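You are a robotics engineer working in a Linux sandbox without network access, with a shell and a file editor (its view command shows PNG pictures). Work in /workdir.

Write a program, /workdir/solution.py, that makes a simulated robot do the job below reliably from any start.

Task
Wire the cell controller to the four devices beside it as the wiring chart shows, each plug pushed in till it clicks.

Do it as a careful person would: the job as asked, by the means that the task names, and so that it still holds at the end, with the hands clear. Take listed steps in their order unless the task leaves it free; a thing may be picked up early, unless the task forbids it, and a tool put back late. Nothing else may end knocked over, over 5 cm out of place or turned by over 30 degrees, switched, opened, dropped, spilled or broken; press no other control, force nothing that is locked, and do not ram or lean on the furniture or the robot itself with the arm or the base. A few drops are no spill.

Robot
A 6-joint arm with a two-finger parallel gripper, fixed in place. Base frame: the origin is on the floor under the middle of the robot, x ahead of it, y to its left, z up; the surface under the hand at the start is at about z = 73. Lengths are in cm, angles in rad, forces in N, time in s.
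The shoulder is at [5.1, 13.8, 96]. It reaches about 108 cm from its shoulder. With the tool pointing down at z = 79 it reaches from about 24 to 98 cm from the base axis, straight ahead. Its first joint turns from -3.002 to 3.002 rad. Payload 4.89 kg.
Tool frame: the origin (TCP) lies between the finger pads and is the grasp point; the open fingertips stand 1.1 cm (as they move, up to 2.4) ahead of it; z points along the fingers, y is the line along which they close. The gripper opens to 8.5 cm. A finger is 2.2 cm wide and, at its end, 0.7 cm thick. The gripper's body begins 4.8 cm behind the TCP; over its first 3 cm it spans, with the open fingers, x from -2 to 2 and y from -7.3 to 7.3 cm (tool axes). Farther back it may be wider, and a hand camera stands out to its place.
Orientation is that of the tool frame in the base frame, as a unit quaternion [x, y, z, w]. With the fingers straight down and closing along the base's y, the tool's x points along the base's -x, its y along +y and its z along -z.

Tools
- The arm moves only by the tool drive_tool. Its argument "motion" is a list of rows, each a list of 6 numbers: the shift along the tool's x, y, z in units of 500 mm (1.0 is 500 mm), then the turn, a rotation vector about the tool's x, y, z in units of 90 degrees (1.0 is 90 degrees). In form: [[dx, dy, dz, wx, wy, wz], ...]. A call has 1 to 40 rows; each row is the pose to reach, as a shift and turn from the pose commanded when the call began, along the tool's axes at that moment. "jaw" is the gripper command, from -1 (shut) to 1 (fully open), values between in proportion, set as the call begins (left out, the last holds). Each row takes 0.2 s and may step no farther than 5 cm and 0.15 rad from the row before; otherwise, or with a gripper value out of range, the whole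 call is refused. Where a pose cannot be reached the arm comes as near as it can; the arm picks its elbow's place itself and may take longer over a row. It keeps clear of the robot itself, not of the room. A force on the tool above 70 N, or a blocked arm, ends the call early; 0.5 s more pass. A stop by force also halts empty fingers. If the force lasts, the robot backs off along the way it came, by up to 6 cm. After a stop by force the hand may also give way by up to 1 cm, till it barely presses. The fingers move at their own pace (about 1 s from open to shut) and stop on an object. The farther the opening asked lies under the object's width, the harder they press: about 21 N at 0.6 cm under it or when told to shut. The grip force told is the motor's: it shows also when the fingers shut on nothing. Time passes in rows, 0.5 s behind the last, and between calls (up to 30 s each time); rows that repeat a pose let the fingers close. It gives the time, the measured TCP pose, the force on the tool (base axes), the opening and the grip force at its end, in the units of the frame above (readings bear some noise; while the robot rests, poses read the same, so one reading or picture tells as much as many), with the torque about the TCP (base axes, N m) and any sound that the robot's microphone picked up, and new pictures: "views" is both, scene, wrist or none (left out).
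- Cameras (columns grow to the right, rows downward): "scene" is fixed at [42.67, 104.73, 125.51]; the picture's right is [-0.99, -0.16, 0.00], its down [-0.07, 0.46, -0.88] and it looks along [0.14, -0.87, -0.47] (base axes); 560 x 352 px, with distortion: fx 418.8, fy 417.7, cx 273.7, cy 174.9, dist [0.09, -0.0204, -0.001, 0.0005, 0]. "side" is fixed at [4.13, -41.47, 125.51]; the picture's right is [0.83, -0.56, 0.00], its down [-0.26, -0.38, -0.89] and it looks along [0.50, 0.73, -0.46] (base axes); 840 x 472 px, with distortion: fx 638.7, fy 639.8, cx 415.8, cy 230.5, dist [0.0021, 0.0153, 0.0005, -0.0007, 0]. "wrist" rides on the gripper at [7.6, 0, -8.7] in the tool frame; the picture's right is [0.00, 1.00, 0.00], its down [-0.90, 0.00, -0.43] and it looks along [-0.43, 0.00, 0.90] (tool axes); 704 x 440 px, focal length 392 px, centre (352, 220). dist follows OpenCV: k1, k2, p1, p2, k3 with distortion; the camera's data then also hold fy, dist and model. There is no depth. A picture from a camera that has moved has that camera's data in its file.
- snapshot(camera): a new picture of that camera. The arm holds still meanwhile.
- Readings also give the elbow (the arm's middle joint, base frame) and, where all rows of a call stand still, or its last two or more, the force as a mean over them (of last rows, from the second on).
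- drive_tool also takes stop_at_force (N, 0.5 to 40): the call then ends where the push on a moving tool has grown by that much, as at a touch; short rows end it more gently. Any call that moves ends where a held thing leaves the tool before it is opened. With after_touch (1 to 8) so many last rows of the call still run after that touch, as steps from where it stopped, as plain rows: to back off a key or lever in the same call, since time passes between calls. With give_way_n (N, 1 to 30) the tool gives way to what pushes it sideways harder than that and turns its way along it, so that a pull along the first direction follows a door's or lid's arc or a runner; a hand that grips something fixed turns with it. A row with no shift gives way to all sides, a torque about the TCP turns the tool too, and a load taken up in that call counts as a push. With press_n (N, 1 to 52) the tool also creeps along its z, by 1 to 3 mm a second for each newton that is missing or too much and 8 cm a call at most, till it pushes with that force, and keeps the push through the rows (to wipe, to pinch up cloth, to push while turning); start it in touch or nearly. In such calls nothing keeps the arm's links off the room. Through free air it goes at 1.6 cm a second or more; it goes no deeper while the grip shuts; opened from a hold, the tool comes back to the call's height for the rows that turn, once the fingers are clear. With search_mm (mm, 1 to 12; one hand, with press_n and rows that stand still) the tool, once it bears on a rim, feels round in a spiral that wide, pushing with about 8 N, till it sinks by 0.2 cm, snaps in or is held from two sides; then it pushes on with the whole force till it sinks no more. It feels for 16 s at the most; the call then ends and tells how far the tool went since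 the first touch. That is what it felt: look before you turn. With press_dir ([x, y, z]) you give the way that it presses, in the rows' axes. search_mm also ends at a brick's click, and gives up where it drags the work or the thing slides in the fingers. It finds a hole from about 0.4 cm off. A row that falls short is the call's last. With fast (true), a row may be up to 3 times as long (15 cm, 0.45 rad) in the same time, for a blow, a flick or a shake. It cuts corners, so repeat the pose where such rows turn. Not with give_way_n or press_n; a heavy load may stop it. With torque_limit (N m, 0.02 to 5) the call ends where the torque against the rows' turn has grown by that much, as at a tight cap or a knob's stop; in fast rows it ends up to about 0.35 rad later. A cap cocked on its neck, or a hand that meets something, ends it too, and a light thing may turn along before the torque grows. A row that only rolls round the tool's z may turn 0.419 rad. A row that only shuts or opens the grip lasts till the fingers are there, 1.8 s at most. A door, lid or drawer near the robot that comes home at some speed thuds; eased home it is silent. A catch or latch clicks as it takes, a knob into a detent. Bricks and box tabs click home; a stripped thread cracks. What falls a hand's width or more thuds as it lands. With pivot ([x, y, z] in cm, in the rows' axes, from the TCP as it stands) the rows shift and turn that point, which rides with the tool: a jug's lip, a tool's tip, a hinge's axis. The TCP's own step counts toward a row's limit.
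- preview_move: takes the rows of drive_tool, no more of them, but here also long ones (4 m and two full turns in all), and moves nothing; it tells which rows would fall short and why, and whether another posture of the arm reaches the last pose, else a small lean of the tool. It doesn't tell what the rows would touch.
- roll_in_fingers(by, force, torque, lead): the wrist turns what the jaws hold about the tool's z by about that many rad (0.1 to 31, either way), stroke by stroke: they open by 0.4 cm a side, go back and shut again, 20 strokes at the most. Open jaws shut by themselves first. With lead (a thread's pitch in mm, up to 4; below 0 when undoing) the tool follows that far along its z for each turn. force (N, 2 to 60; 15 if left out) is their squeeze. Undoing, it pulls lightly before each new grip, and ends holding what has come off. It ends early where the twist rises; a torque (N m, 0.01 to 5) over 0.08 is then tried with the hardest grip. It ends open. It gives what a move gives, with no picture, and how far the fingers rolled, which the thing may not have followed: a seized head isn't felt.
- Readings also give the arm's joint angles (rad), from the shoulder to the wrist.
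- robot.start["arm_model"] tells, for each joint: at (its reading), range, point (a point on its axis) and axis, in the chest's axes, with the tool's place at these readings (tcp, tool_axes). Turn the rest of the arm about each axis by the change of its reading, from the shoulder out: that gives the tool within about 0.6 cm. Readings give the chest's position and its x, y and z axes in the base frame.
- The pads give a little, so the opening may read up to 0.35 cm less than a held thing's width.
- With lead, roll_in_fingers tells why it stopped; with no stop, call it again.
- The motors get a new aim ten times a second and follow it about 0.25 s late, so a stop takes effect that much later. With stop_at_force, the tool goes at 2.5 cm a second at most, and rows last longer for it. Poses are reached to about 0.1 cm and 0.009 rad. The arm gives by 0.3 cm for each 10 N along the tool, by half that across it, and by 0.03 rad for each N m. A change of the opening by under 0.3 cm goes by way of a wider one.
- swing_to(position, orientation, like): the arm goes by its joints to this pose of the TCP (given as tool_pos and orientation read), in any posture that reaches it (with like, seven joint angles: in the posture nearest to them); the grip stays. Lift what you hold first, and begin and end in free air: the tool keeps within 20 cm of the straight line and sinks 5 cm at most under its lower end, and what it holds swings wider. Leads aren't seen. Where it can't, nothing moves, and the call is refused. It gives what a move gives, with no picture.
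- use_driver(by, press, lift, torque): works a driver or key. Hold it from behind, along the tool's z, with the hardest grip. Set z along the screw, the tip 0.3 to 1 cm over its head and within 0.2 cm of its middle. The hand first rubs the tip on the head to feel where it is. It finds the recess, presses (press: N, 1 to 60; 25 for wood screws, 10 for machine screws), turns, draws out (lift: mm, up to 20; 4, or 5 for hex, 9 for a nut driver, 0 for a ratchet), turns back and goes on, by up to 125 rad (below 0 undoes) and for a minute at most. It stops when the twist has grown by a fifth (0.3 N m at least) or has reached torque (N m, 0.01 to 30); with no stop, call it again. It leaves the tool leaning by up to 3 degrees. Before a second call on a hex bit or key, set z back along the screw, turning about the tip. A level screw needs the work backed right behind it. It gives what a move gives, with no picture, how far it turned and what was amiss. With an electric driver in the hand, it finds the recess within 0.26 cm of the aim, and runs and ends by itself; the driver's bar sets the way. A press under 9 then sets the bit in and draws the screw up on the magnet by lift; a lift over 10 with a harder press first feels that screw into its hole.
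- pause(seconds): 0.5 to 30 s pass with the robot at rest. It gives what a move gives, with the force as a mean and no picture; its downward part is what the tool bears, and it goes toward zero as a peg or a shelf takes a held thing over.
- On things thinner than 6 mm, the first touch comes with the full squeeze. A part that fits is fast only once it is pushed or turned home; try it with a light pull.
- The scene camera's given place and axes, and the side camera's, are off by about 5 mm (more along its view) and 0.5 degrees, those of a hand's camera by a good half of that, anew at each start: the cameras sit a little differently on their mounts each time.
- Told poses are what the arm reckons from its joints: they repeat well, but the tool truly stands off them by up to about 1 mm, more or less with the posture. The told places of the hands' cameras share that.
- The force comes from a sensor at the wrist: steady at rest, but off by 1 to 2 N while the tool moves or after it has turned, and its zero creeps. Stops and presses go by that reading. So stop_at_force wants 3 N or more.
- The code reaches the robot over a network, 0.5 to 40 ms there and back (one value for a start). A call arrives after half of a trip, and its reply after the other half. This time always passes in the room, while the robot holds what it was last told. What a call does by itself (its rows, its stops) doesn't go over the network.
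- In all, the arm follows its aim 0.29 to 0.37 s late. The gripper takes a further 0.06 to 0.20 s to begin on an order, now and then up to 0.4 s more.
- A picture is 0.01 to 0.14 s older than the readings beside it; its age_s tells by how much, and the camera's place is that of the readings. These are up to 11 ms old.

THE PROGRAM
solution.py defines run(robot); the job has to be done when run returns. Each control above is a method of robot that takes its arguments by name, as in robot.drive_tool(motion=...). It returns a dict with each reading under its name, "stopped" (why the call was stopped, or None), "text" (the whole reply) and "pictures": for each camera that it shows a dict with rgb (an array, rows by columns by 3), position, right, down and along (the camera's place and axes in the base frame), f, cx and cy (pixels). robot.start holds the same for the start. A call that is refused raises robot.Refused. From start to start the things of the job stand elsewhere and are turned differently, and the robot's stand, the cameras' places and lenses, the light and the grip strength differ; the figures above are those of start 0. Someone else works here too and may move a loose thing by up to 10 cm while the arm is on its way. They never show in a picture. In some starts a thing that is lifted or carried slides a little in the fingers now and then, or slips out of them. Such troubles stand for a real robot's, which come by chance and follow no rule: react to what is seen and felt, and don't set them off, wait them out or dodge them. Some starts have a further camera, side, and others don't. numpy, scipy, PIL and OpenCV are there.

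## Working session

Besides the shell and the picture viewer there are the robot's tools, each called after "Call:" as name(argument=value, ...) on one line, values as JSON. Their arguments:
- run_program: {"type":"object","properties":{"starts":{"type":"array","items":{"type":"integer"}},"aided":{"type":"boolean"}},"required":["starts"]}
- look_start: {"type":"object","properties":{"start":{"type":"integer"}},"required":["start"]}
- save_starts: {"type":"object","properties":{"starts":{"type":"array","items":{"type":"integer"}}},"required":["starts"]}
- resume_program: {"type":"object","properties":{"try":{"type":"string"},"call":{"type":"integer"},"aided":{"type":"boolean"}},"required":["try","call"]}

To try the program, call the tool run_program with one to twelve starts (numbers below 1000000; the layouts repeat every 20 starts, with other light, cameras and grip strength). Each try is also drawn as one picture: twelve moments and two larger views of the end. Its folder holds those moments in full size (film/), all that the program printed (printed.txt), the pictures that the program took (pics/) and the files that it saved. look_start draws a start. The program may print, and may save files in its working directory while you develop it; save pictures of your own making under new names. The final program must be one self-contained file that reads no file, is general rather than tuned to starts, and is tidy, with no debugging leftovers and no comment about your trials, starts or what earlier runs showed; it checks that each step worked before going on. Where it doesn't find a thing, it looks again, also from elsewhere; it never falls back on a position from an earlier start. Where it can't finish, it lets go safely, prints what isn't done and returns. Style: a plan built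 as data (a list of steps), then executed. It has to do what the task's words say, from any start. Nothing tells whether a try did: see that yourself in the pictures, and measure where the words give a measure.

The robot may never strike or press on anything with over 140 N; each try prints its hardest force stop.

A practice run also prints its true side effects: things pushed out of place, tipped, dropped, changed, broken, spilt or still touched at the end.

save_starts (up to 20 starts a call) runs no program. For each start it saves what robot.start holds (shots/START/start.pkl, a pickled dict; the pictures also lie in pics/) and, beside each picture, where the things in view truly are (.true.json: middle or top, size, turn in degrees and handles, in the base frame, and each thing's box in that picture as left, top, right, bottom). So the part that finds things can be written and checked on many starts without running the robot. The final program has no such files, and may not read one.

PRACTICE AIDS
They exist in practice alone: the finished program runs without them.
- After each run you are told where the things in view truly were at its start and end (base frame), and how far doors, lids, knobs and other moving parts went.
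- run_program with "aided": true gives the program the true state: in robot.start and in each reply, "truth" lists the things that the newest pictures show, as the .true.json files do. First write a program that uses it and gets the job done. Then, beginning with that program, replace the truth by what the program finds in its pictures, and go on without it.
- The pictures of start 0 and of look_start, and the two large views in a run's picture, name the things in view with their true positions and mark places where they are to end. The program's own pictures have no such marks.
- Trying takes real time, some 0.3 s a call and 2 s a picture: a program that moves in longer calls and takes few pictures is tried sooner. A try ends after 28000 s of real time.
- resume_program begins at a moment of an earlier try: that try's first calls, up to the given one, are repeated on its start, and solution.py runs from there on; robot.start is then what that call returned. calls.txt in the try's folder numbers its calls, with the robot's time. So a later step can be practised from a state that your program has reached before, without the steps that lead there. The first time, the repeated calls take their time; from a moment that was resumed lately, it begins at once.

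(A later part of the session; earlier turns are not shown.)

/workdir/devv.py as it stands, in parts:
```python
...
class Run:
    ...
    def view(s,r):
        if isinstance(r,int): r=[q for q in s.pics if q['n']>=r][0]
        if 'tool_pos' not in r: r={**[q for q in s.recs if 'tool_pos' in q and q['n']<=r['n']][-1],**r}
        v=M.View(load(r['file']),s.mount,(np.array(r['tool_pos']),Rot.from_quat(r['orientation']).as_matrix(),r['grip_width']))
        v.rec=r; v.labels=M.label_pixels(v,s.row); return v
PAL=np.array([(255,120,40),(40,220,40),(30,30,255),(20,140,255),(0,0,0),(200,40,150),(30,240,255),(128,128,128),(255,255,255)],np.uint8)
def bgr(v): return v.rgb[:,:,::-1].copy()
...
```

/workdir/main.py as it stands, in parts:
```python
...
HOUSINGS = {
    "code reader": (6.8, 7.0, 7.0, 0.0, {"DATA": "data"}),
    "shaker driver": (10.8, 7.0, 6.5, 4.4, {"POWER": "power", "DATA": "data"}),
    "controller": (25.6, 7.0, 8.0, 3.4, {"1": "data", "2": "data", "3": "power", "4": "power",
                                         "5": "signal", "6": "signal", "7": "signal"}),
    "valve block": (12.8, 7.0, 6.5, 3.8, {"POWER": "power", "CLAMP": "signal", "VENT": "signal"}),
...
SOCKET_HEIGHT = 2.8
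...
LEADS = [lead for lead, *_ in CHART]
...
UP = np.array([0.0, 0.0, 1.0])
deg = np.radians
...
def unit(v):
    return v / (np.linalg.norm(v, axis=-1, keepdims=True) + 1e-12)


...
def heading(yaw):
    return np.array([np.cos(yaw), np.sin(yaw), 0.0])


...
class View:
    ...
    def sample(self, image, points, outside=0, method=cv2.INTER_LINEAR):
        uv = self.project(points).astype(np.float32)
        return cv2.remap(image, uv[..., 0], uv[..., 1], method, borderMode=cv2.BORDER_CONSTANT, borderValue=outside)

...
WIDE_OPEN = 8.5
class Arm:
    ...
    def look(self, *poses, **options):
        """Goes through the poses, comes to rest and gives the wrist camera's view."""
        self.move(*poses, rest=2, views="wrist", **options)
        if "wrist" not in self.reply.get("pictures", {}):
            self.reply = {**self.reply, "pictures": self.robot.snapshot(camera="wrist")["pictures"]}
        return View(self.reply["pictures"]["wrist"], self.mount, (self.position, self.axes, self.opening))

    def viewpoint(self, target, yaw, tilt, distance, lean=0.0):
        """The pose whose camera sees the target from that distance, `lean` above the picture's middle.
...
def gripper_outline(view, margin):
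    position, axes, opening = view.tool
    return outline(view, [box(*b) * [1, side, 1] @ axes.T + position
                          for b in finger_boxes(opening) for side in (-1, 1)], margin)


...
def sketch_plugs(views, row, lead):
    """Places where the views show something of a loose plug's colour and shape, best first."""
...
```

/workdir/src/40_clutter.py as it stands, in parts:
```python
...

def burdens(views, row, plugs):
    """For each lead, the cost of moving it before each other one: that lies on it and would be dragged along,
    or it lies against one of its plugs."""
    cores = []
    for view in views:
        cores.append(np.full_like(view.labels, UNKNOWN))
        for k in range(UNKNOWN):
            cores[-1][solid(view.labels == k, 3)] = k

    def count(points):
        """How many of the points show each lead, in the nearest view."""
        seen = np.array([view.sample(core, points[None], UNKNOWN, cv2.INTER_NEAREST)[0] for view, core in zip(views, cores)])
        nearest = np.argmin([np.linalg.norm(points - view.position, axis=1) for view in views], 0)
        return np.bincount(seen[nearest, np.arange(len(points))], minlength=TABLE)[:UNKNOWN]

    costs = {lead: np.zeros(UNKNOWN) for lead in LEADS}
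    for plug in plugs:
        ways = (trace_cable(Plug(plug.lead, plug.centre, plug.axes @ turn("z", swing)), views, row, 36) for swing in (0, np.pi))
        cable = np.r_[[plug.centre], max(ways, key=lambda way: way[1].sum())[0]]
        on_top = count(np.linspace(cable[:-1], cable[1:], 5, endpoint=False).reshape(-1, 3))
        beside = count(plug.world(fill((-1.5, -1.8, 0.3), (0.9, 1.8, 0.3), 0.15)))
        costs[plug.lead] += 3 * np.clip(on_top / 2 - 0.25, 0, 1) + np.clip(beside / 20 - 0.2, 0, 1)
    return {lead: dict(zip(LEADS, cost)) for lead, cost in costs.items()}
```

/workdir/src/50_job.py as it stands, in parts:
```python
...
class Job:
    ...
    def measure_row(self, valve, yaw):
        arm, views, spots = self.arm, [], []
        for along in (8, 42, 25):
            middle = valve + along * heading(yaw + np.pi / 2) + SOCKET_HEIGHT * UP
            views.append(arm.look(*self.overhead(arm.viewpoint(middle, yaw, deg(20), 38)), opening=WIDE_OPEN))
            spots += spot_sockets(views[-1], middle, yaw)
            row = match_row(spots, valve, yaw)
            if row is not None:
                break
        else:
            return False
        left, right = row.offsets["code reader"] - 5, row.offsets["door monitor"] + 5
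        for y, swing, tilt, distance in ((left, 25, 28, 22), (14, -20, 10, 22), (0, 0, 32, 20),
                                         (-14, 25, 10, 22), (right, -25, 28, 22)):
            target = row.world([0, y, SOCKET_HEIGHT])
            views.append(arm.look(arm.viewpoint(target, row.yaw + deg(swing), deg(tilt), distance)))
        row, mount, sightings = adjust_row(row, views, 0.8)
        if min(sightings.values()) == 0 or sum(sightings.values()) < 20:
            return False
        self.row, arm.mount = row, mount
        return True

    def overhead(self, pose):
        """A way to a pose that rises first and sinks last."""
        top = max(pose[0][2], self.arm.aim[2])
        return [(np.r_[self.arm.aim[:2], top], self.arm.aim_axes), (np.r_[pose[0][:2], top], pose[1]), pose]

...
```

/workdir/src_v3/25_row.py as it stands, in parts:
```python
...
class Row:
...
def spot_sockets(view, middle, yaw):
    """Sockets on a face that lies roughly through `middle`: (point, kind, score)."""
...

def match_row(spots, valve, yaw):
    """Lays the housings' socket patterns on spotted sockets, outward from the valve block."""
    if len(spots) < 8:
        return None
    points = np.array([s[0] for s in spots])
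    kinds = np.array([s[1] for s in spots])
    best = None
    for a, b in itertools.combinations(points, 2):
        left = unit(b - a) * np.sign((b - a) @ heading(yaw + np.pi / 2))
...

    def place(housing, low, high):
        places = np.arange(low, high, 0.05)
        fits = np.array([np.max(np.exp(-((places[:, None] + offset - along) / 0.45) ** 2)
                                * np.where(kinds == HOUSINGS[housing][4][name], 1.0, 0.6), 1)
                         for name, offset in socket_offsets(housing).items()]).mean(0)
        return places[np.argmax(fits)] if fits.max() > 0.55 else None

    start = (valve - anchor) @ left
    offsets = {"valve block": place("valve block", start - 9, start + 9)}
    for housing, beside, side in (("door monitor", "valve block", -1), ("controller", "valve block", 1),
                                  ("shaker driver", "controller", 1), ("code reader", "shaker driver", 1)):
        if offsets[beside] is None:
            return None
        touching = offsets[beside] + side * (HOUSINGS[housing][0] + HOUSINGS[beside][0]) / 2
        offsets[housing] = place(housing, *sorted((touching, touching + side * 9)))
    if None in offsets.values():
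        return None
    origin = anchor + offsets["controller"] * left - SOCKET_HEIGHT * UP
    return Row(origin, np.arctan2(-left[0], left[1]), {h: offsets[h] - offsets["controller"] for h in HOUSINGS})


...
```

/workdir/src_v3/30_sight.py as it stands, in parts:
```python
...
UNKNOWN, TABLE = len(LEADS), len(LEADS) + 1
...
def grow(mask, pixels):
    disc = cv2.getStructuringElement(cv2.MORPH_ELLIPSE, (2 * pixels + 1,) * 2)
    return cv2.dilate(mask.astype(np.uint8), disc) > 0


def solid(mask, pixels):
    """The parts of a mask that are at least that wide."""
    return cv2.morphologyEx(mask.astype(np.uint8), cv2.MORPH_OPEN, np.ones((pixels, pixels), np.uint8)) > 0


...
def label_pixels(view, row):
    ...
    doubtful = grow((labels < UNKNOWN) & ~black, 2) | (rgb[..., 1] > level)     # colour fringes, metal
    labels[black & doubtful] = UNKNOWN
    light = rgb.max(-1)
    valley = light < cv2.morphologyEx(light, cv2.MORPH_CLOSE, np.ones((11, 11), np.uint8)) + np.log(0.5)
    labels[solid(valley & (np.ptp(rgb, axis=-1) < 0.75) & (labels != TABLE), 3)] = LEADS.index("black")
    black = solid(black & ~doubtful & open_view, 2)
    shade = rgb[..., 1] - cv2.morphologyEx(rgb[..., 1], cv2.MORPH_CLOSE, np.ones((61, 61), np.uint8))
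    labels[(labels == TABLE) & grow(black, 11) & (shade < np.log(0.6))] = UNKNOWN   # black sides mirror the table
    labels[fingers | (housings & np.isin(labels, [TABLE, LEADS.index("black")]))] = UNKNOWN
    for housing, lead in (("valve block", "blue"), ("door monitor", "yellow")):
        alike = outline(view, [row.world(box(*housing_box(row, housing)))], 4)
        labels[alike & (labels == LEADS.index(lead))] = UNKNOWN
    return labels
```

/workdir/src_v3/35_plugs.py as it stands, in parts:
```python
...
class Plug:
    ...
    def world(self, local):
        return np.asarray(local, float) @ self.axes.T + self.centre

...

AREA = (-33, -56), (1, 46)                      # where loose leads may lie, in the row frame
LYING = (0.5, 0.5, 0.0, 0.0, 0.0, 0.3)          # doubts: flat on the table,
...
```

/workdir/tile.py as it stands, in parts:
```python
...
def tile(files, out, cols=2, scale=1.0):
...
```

```bash
cd /workdir && python3 - <<'E'
p='src/25_row.py'; s=open(p).read()
a=s.index('def match_row'); b=s.index('    def place(housing')
s=s[:a]+'''def straighten(spots, valve, yaw):
    """The valve block's place and the row's yaw, moved onto the line that most spotted sockets lie on."""
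    points = np.array([s[0] for s in spots])
    best = 3.0, valve, yaw
    for a, b in itertools.combinations(points, 2):
        left = unit(b - a) * np.sign((b - a) @ heading(yaw + np.pi / 2))
        if np.linalg.norm(b - a) < 10 or left @ heading(yaw + np.pi / 2) < np.cos(deg(20)):
            continue
        ahead = np.cross(left, UP)
        support = np.sum(np.clip(1 - ((points - a) @ ahead / 0.8) ** 2, 0, 1) * [s[2] for s in spots])
        if support > best[0]:
            best = support, valve + ((a - valve) @ ahead) * ahead, np.arctan2(ahead[1], ahead[0])
    return best[1:]


def match_row(spots, valve, yaw):
    """Lays the housings' socket patterns on spotted sockets, outward from the valve block."""
    left = heading(yaw + np.pi / 2)
    spots = [spot for spot in spots if abs((spot[0] - valve) @ heading(yaw)) < 0.9]
    if len(spots) < 8:
        return None
    along, kinds = np.array([(s[0] - valve) @ left for s in spots]), np.array([s[1] for s in spots])

'''+s[b:]
s=s.replace('''    start = (valve - anchor) @ left
    offsets = {"valve block": place("valve block", start - 9, start + 9)}''','''    offsets = {"valve block": place("valve block", -9, 9)}''')
s=s.replace('''    origin = anchor + offsets["controller"] * left - SOCKET_HEIGHT * UP
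    return Row(origin, np.arctan2(-left[0], left[1]), {h: offsets[h] - offsets["controller"] for h in HOUSINGS})''','''    return Row(valve + offsets["controller"] * left, yaw, {h: offsets[h] - offsets["controller"] for h in HOUSINGS})''')
open(p,'w').write(s)
p='src/50_job.py'; s=open(p).read()
s=s.replace('''        for along in (8, 42, 25):
            middle = valve + along * heading(yaw + np.pi / 2) + SOCKET_HEIGHT * UP
            views.append(arm.look(*self.overhead(arm.viewpoint(middle, yaw, deg(20), 38)), opening=WIDE_OPEN))
            spots += spot_sockets(views[-1], middle, yaw)
''','''        for along, distance in ((8, 38), (44, 36), (25, 36), (52, 27), (-6, 27), (22, 25)):
            middle = valve + along * heading(yaw + np.pi / 2) + SOCKET_HEIGHT * UP
            views.append(arm.look(*self.overhead(arm.viewpoint(middle, yaw, deg(20), distance)), opening=WIDE_OPEN))
            spots += spot_sockets(views[-1], middle, yaw)
            valve, yaw = straighten(spots, valve, yaw)
''')
open(p,'w').write(s)
E
cat > t_map.py <<'E'
from devv import *
import sys
ims=[]
for s in (60,68,75,73):
    R=Run(f'013_start{s}'); sc=[q for q in R.pics if q['tag']=='scan']
    v=R.view(sc[1]); ims+= [bgr(v),PAL[v.labels]]
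R=Run('012_start78'); v=R.view([q for q in R.pics if q['tag']=='low'][3]); ims+=[bgr(v),PAL[v.labels]]
R=Run('011_start60'); v=R.view([q for q in R.pics if q['tag']=='low'][-1]); ims+=[bgr(v),PAL[v.labels]]
tile(ims,'v/a.png',4,0.58)
E
./build.sh; python3 t_map.py
```

```text
(no output)
```

View /workdir/v/a.png

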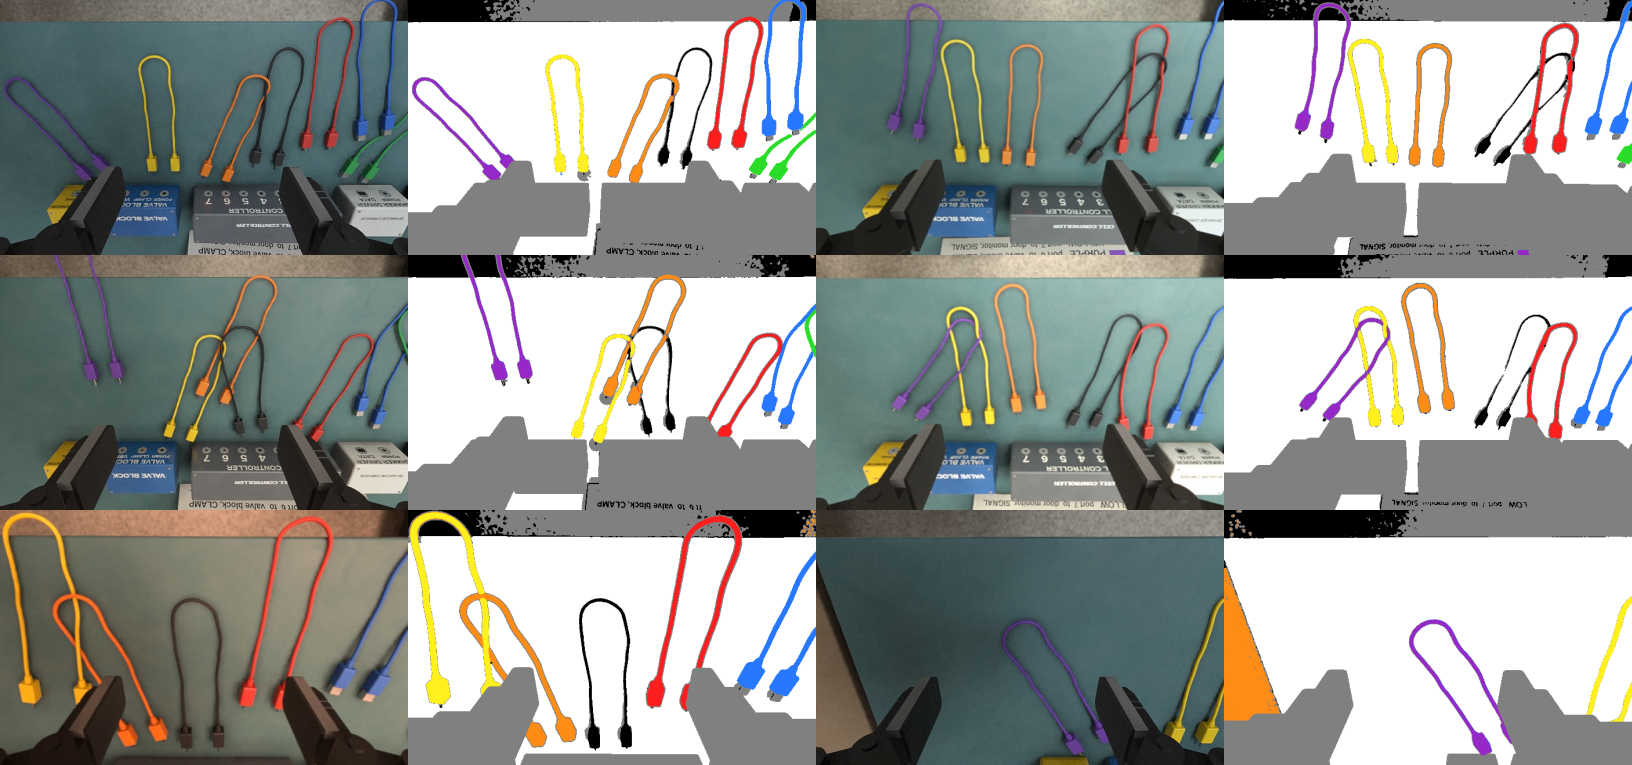

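```bash
cd /workdir && python3 - <<'E'
p='src/30_sight.py'; s=open(p).read()
s=s.replace('''    labels[fingers | (housings''','''    top = np.zeros_like(labels)
    cv2.fillConvexPoly(top, cv2.convexHull(np.argwhere(solid(labels == TABLE, 9) | fingers)[:, ::-1].astype(np.int32)), 1)
    labels[grow(top == 0, 5) & (labels == LEADS.index("black"))] = UNKNOWN          # the floor
    labels[fingers | (housings''')
open(p,'w').write(s)
p='src/40_clutter.py'; s=open(p).read()
s=s.replace('views, row, 36) for swing','views, row, 42) for swing')
open(p,'w').write(s)
E
./build.sh; cat > t_bur.py <<'E'
from devv import *
import sys,time
from multiprocessing import Pool
def f(s):
    R=Run(glob.glob(f'runs/01[12]_start{s}')[0][5:]); V=[R.view(q) for q in R.pics if q['tag']=='scan']+[R.view(q) for q in R.pics if q['tag']=='low'][1:6:2]
    t=time.time(); plugs=[p for l in M.LEADS for p in M.sketch_plugs(V,R.row,l)[:2]]
    B=M.burdens(V,R.row,plugs)
    return f"{s} n{len(plugs)} {time.time()-t:.0f}s "+' '.join(f"{b[:3]}/{a[:3]}={B[a][b]:.1f}" for a in M.LEADS for b in M.LEADS if a!=b and B[a][b]>0.2)
with Pool(4) as p: print('\n'.join(p.map(f,[60,61,62,63,65,66,67,68,69,70,71,72,73,75,76,77,78,79])))
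E
nproc; python3 t_bur.py
```

```text
2
60 n14 18s ora/bla=3.0
61 n14 15s blu/red=3.0 bla/yel=1.0
62 n14 12s ora/bla=3.0
63 n14 12s red/bla=3.0
65 n14 14s gre/blu=4.0 red/blu=3.0 blu/gre=3.0 blu/red=3.0 bla/yel=1.2
66 n12 11s blu/gre=6.0 ora/yel=1.0
67 n14 13s 
68 n14 12s red/bla=6.0
69 n14 12s red/blu=3.0 yel/pur=3.0
70 n13 13s red/blu=1.0 blu/red=3.0 ora/bla=3.0
71 n14 14s red/blu=3.0 blu/red=3.0 ora/yel=3.0
72 n14 15s bla/ora=1.0 yel/pur=6.0 pur/yel=0.4
73 n14 15s gre/blu=6.0 blu/gre=3.0 red/bla=3.0 yel/pur=6.0 pur/yel=6.0
75 n14 14s gre/blu=3.0 blu/gre=3.0 bla/ora=4.8 yel/ora=1.0 ora/bla=3.0 ora/yel=6.0 bla/yel=3.0
76 n14 12s red/bla=6.0
77 n14 11s yel/ora=3.0 yel/pur=1.0
78 n14 8s yel/ora=3.0 ora/yel=3.0
79 n14 6s pur/yel=1.0
```

```bash
cd /workdir && python3 - <<'E'
p='src/40_clutter.py'; s=open(p).read()
s=s[:s.index('def burdens')]+'''def cores(view):
    """The view's labels without the dim rims of the coloured leads, which would hide a black cable across them."""
    colourful = np.ptp(cv2.GaussianBlur(view.rgb.astype(np.float32), (0, 0), 0.6), axis=-1)
    labels = view.labels.copy()
    for k, lead in enumerate(LEADS):
        if lead != "black":
            own = view.labels == k
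            labels[own & (colourful < 0.55 * cv2.dilate(colourful * own, np.ones((9, 9), np.uint8)))] = UNKNOWN
    return labels


def line(angle, cells):
    """A kernel in the shape of a line."""
    kernel = np.zeros((cells, cells), np.uint8)
    end = np.round(cells // 2 * heading(angle)[:2]).astype(int)
    return cv2.line(kernel, (cells // 2 - end).tolist(), (cells // 2 + end).tolist(), 1)


class TableMap:
    """Which lead shows where on the table, in the row frame, each place from the nearest view."""
    CELL = 0.1

    def __init__(self, views, row):
        x, y = np.meshgrid(*[np.arange(low, high, self.CELL) for low, high in zip(*AREA)], indexing="ij")
        self.places = np.stack([x, y], -1)
        points = row.world(np.stack([x, y, np.full_like(x, 0.3)], -1))
        labels, nearest = np.full(x.shape, UNKNOWN), np.full(x.shape, np.inf)
        for view in views:
            distance = np.linalg.norm(points - view.position, axis=-1)
            better = (view.sample(np.uint8(~gripper_outline(view, 5)), points) > 0) & (distance < nearest)
            labels[better] = view.sample(cores(view), points, UNKNOWN, cv2.INTER_NEAREST)[better]
            nearest[better] = distance[better]
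        self.table = labels == TABLE
        self.masks = {}
        for k, lead in enumerate(LEADS):
            _, parts = cv2.connectedComponents(np.uint8(grow(labels == k, 5)))
            self.masks[lead] = (labels == k) & (np.bincount(parts[labels == k], minlength=parts.max() + 1) > 130)[parts]

    def cells(self, lead):
        return self.places[self.masks[lead]]

    @functools.cache
    def lying_on(self, lead):
        """The leads that show in the gaps of this one."""
        own = np.uint8(self.masks[lead])
        gaps = np.any([cv2.morphologyEx(cv2.morphologyEx(own, cv2.MORPH_OPEN, line(angle, 9)), cv2.MORPH_CLOSE, line(angle, 37))
                       for angle in np.arange(0, np.pi, deg(11.25))], 0) & ~grow(own, 1) & ~self.table
        return {other: int(np.sum(gaps & grow(self.masks[other], 3))) for other in LEADS if other != lead}


'''
open(p,'w').write(s)
p='src/35_plugs.py'; s=open(p).read()
s=s.replace('AREA = (-33, -56), (1, 46) ','AREA = (-38, -56), (1, 48) ')
open(p,'w').write(s)
E
./build.sh; cat > t_bur.py <<'E'
from devv import *
import sys,time
from multiprocessing import Pool
def f(s):
    R=Run(glob.glob(f'runs/01[12]_start{s}')[0][5:]); V=[R.view(q) for q in R.pics if q['tag']=='scan']
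    if len(sys.argv)>1: V+=[R.view(q) for q in R.pics if q['tag']=='low']
    t=time.time(); T=M.TableMap(V,R.row); B={a:T.lying_on(a) for a in M.LEADS}
    im=np.full(T.table.shape+(3,),128,np.uint8); im[T.table]=255
    for k,l in enumerate(M.LEADS): im[T.masks[l]]=PAL[k]
    return im[::-1,::-1][:,50:900],f"{s} {time.time()-t:.0f}s "+' '.join(f"{b[:3]}/{a[:3]}={B[a][b]}" for a in M.LEADS for b in B[a] if B[a][b])
with Pool(2) as p: o=p.map(f,[60,61,62,63,65,66,67,68,69,70,71,72,73,75,76,77,78,79])
print('\n'.join(x[1] for x in o)); tile([o[i][0] for i in (0,2,5,7,9,13)],'v/a.png',2)
E
python3 t_bur.py; python3 t_bur.py 1
```

```text
60 0s blu/gre=1 bla/ora=10 ora/bla=19
61 0s red/blu=46 blu/red=7
62 0s bla/ora=11
63 0s bla/red=12 bla/ora=4 ora/bla=18
65 0s gre/blu=205 blu/gre=43 blu/red=24 ora/yel=6
66 0s blu/gre=16 yel/ora=19 ora/yel=3
67 0s 
68 0s bla/red=9 red/bla=47
69 0s red/blu=53 blu/red=10 yel/pur=24 pur/yel=5
70 0s yel/ora=74 ora/bla=58 yel/bla=59 ora/yel=23 bla/yel=1
71 0s red/blu=15 blu/red=10 yel/ora=24 ora/yel=278
72 0s yel/pur=98 pur/yel=25
73 0s gre/blu=3 blu/gre=23 pur/yel=70
75 0s gre/blu=16 blu/gre=20 bla/ora=69 yel/ora=230 ora/bla=75 yel/bla=25 ora/yel=32 bla/yel=33
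76 0s bla/red=19 red/bla=3
77 0s yel/ora=30 yel/pur=14 pur/yel=67
78 0s yel/ora=37 ora/yel=8
79 0s 
60 1s bla/ora=17
61 1s red/blu=61 blu/red=9 yel/pur=23 pur/yel=8
62 1s bla/ora=22
63 1s bla/red=17 red/bla=12
65 1s gre/blu=216 red/blu=37 blu/gre=28 blu/red=27 ora/yel=8
66 1s blu/gre=1 yel/ora=93 ora/yel=234
67 1s 
68 1s bla/red=19 red/bla=54
69 1s red/blu=64 blu/red=30 yel/pur=22 pur/yel=5
70 1s red/blu=1 blu/red=7 bla/red=3 yel/ora=1 blu/bla=23 ora/bla=52 yel/bla=7 ora/yel=9 bla/yel=9
71 1s red/blu=23 blu/red=14 yel/ora=34 ora/yel=313
72 1s yel/pur=91 pur/yel=36
73 1s gre/blu=14 blu/gre=22 bla/red=5 red/bla=34 yel/pur=29 pur/yel=66
75 1s gre/blu=21 blu/gre=17 bla/ora=56 yel/ora=261 ora/bla=26 yel/bla=7 ora/yel=17 bla/yel=24
76 1s bla/red=14 red/bla=25
77 1s yel/ora=23 yel/pur=6 pur/yel=12
78 1s yel/ora=23 pur/bla=70 bla/pur=3 ora/yel=13
79 1s yel/pur=1
```

View /workdir/v/a.png

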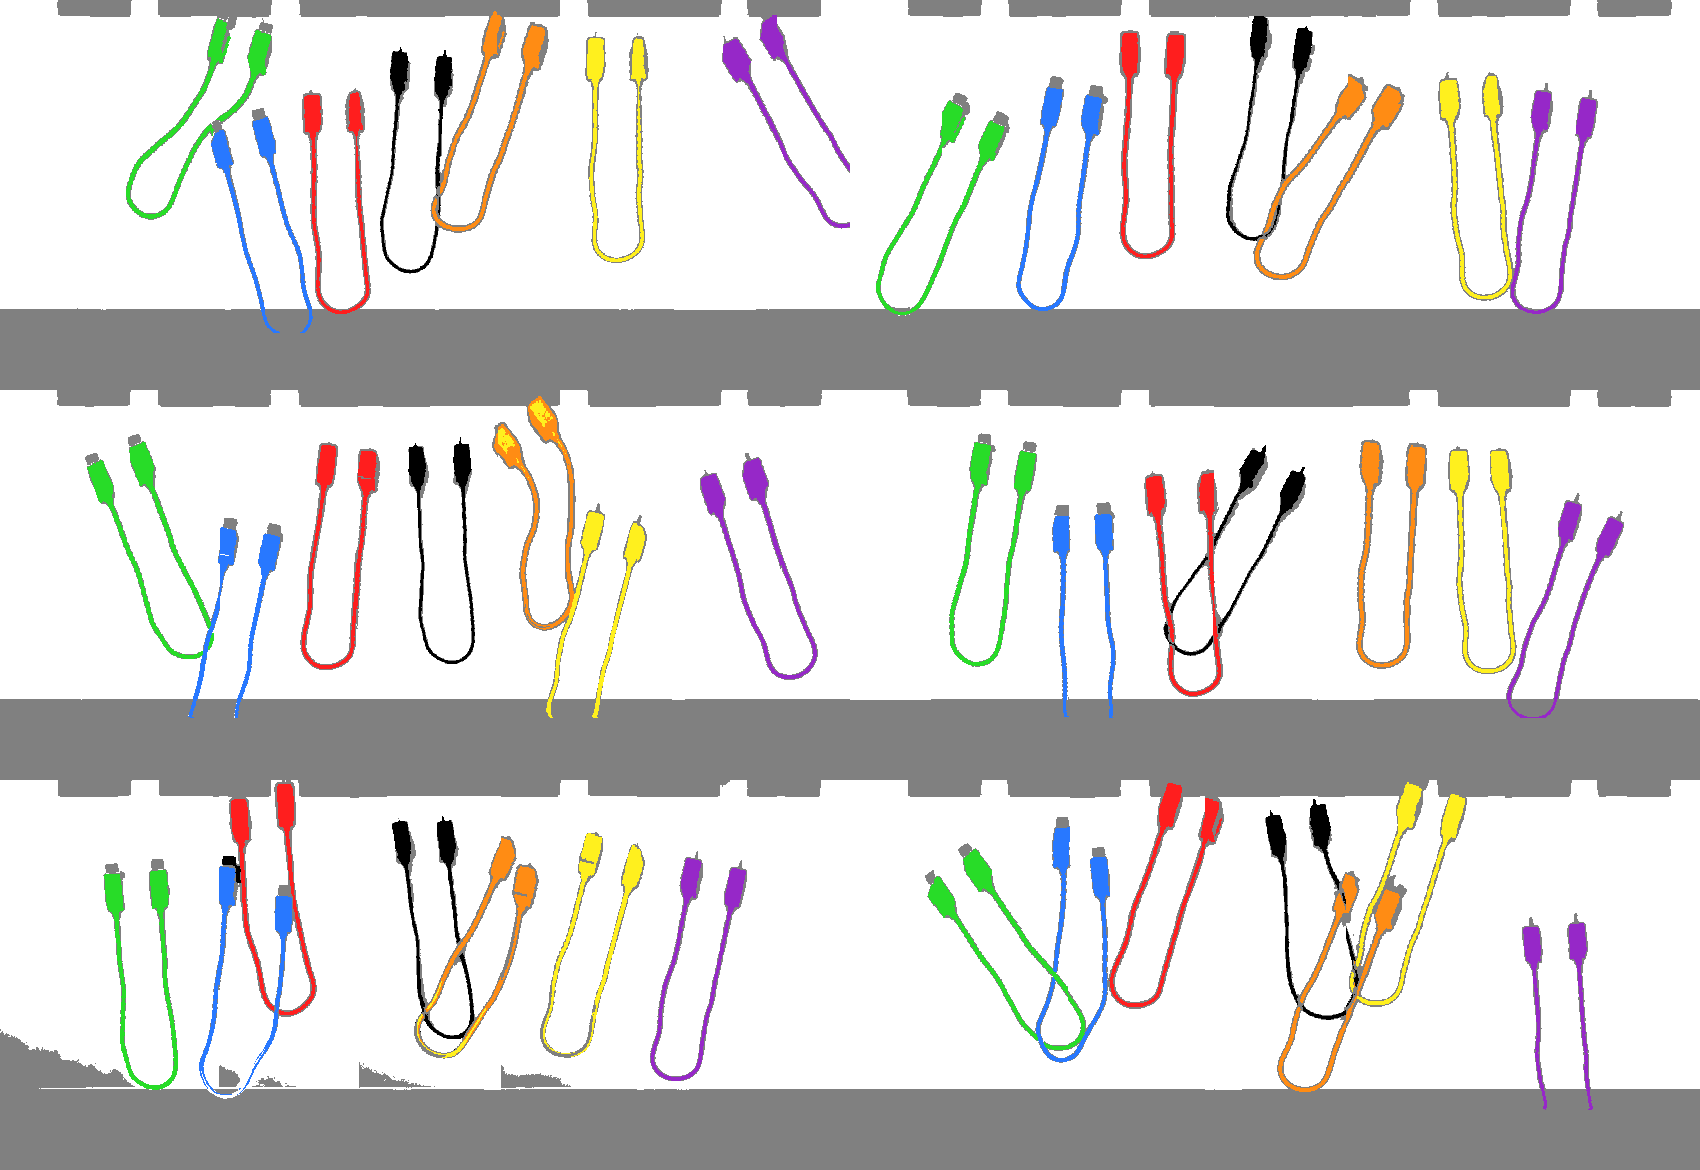

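```bash
cd /workdir && ls && wc -l src/*.py && cat build.sh
```

```text
build.sh
colstat.py
dev.py
devv.py
exp_aided.py
exp_base.py
exp_cap.py
exp_dev.py
exp_lay.py
exp_log.py
exp_survey.py
exp_w.py
film.py
grips.py
lays.py
main.py
mont.py
pics
runs
shots
show.py
solution.py
src
src_v2
src_v3
start0
stops.py
t_arch.py
t_blk.py
t_blk2.py
t_blk3.py
t_bur.py
t_cab.py
t_chroma.py
t_grip.py
t_hind.py
t_hind2.py
t_lab.py
t_map.py
t_pitch.py
t_plan.py
t_plug.py
t_px.py
t_slip.py
t_surv.py
t_teal.py
tile.py
v
   89 src/00_head.py
   72 src/10_view.py
  104 src/15_arm.py
   30 src/20_coarse.py
  181 src/25_row.py
  113 src/30_sight.py
  186 src/35_plugs.py
  109 src/40_clutter.py
  177 src/45_grips.py
   68 src/48_plan.py
  406 src/50_job.py
   11 src/90_run.py
 1546 total
#!/bin/bash
# build.sh [extra files]: concatenates src into main.py, and main.py + extras into solution.py
cd /workdir; cat src/*.py > main.py; cat main.py "$@" > solution.py
```

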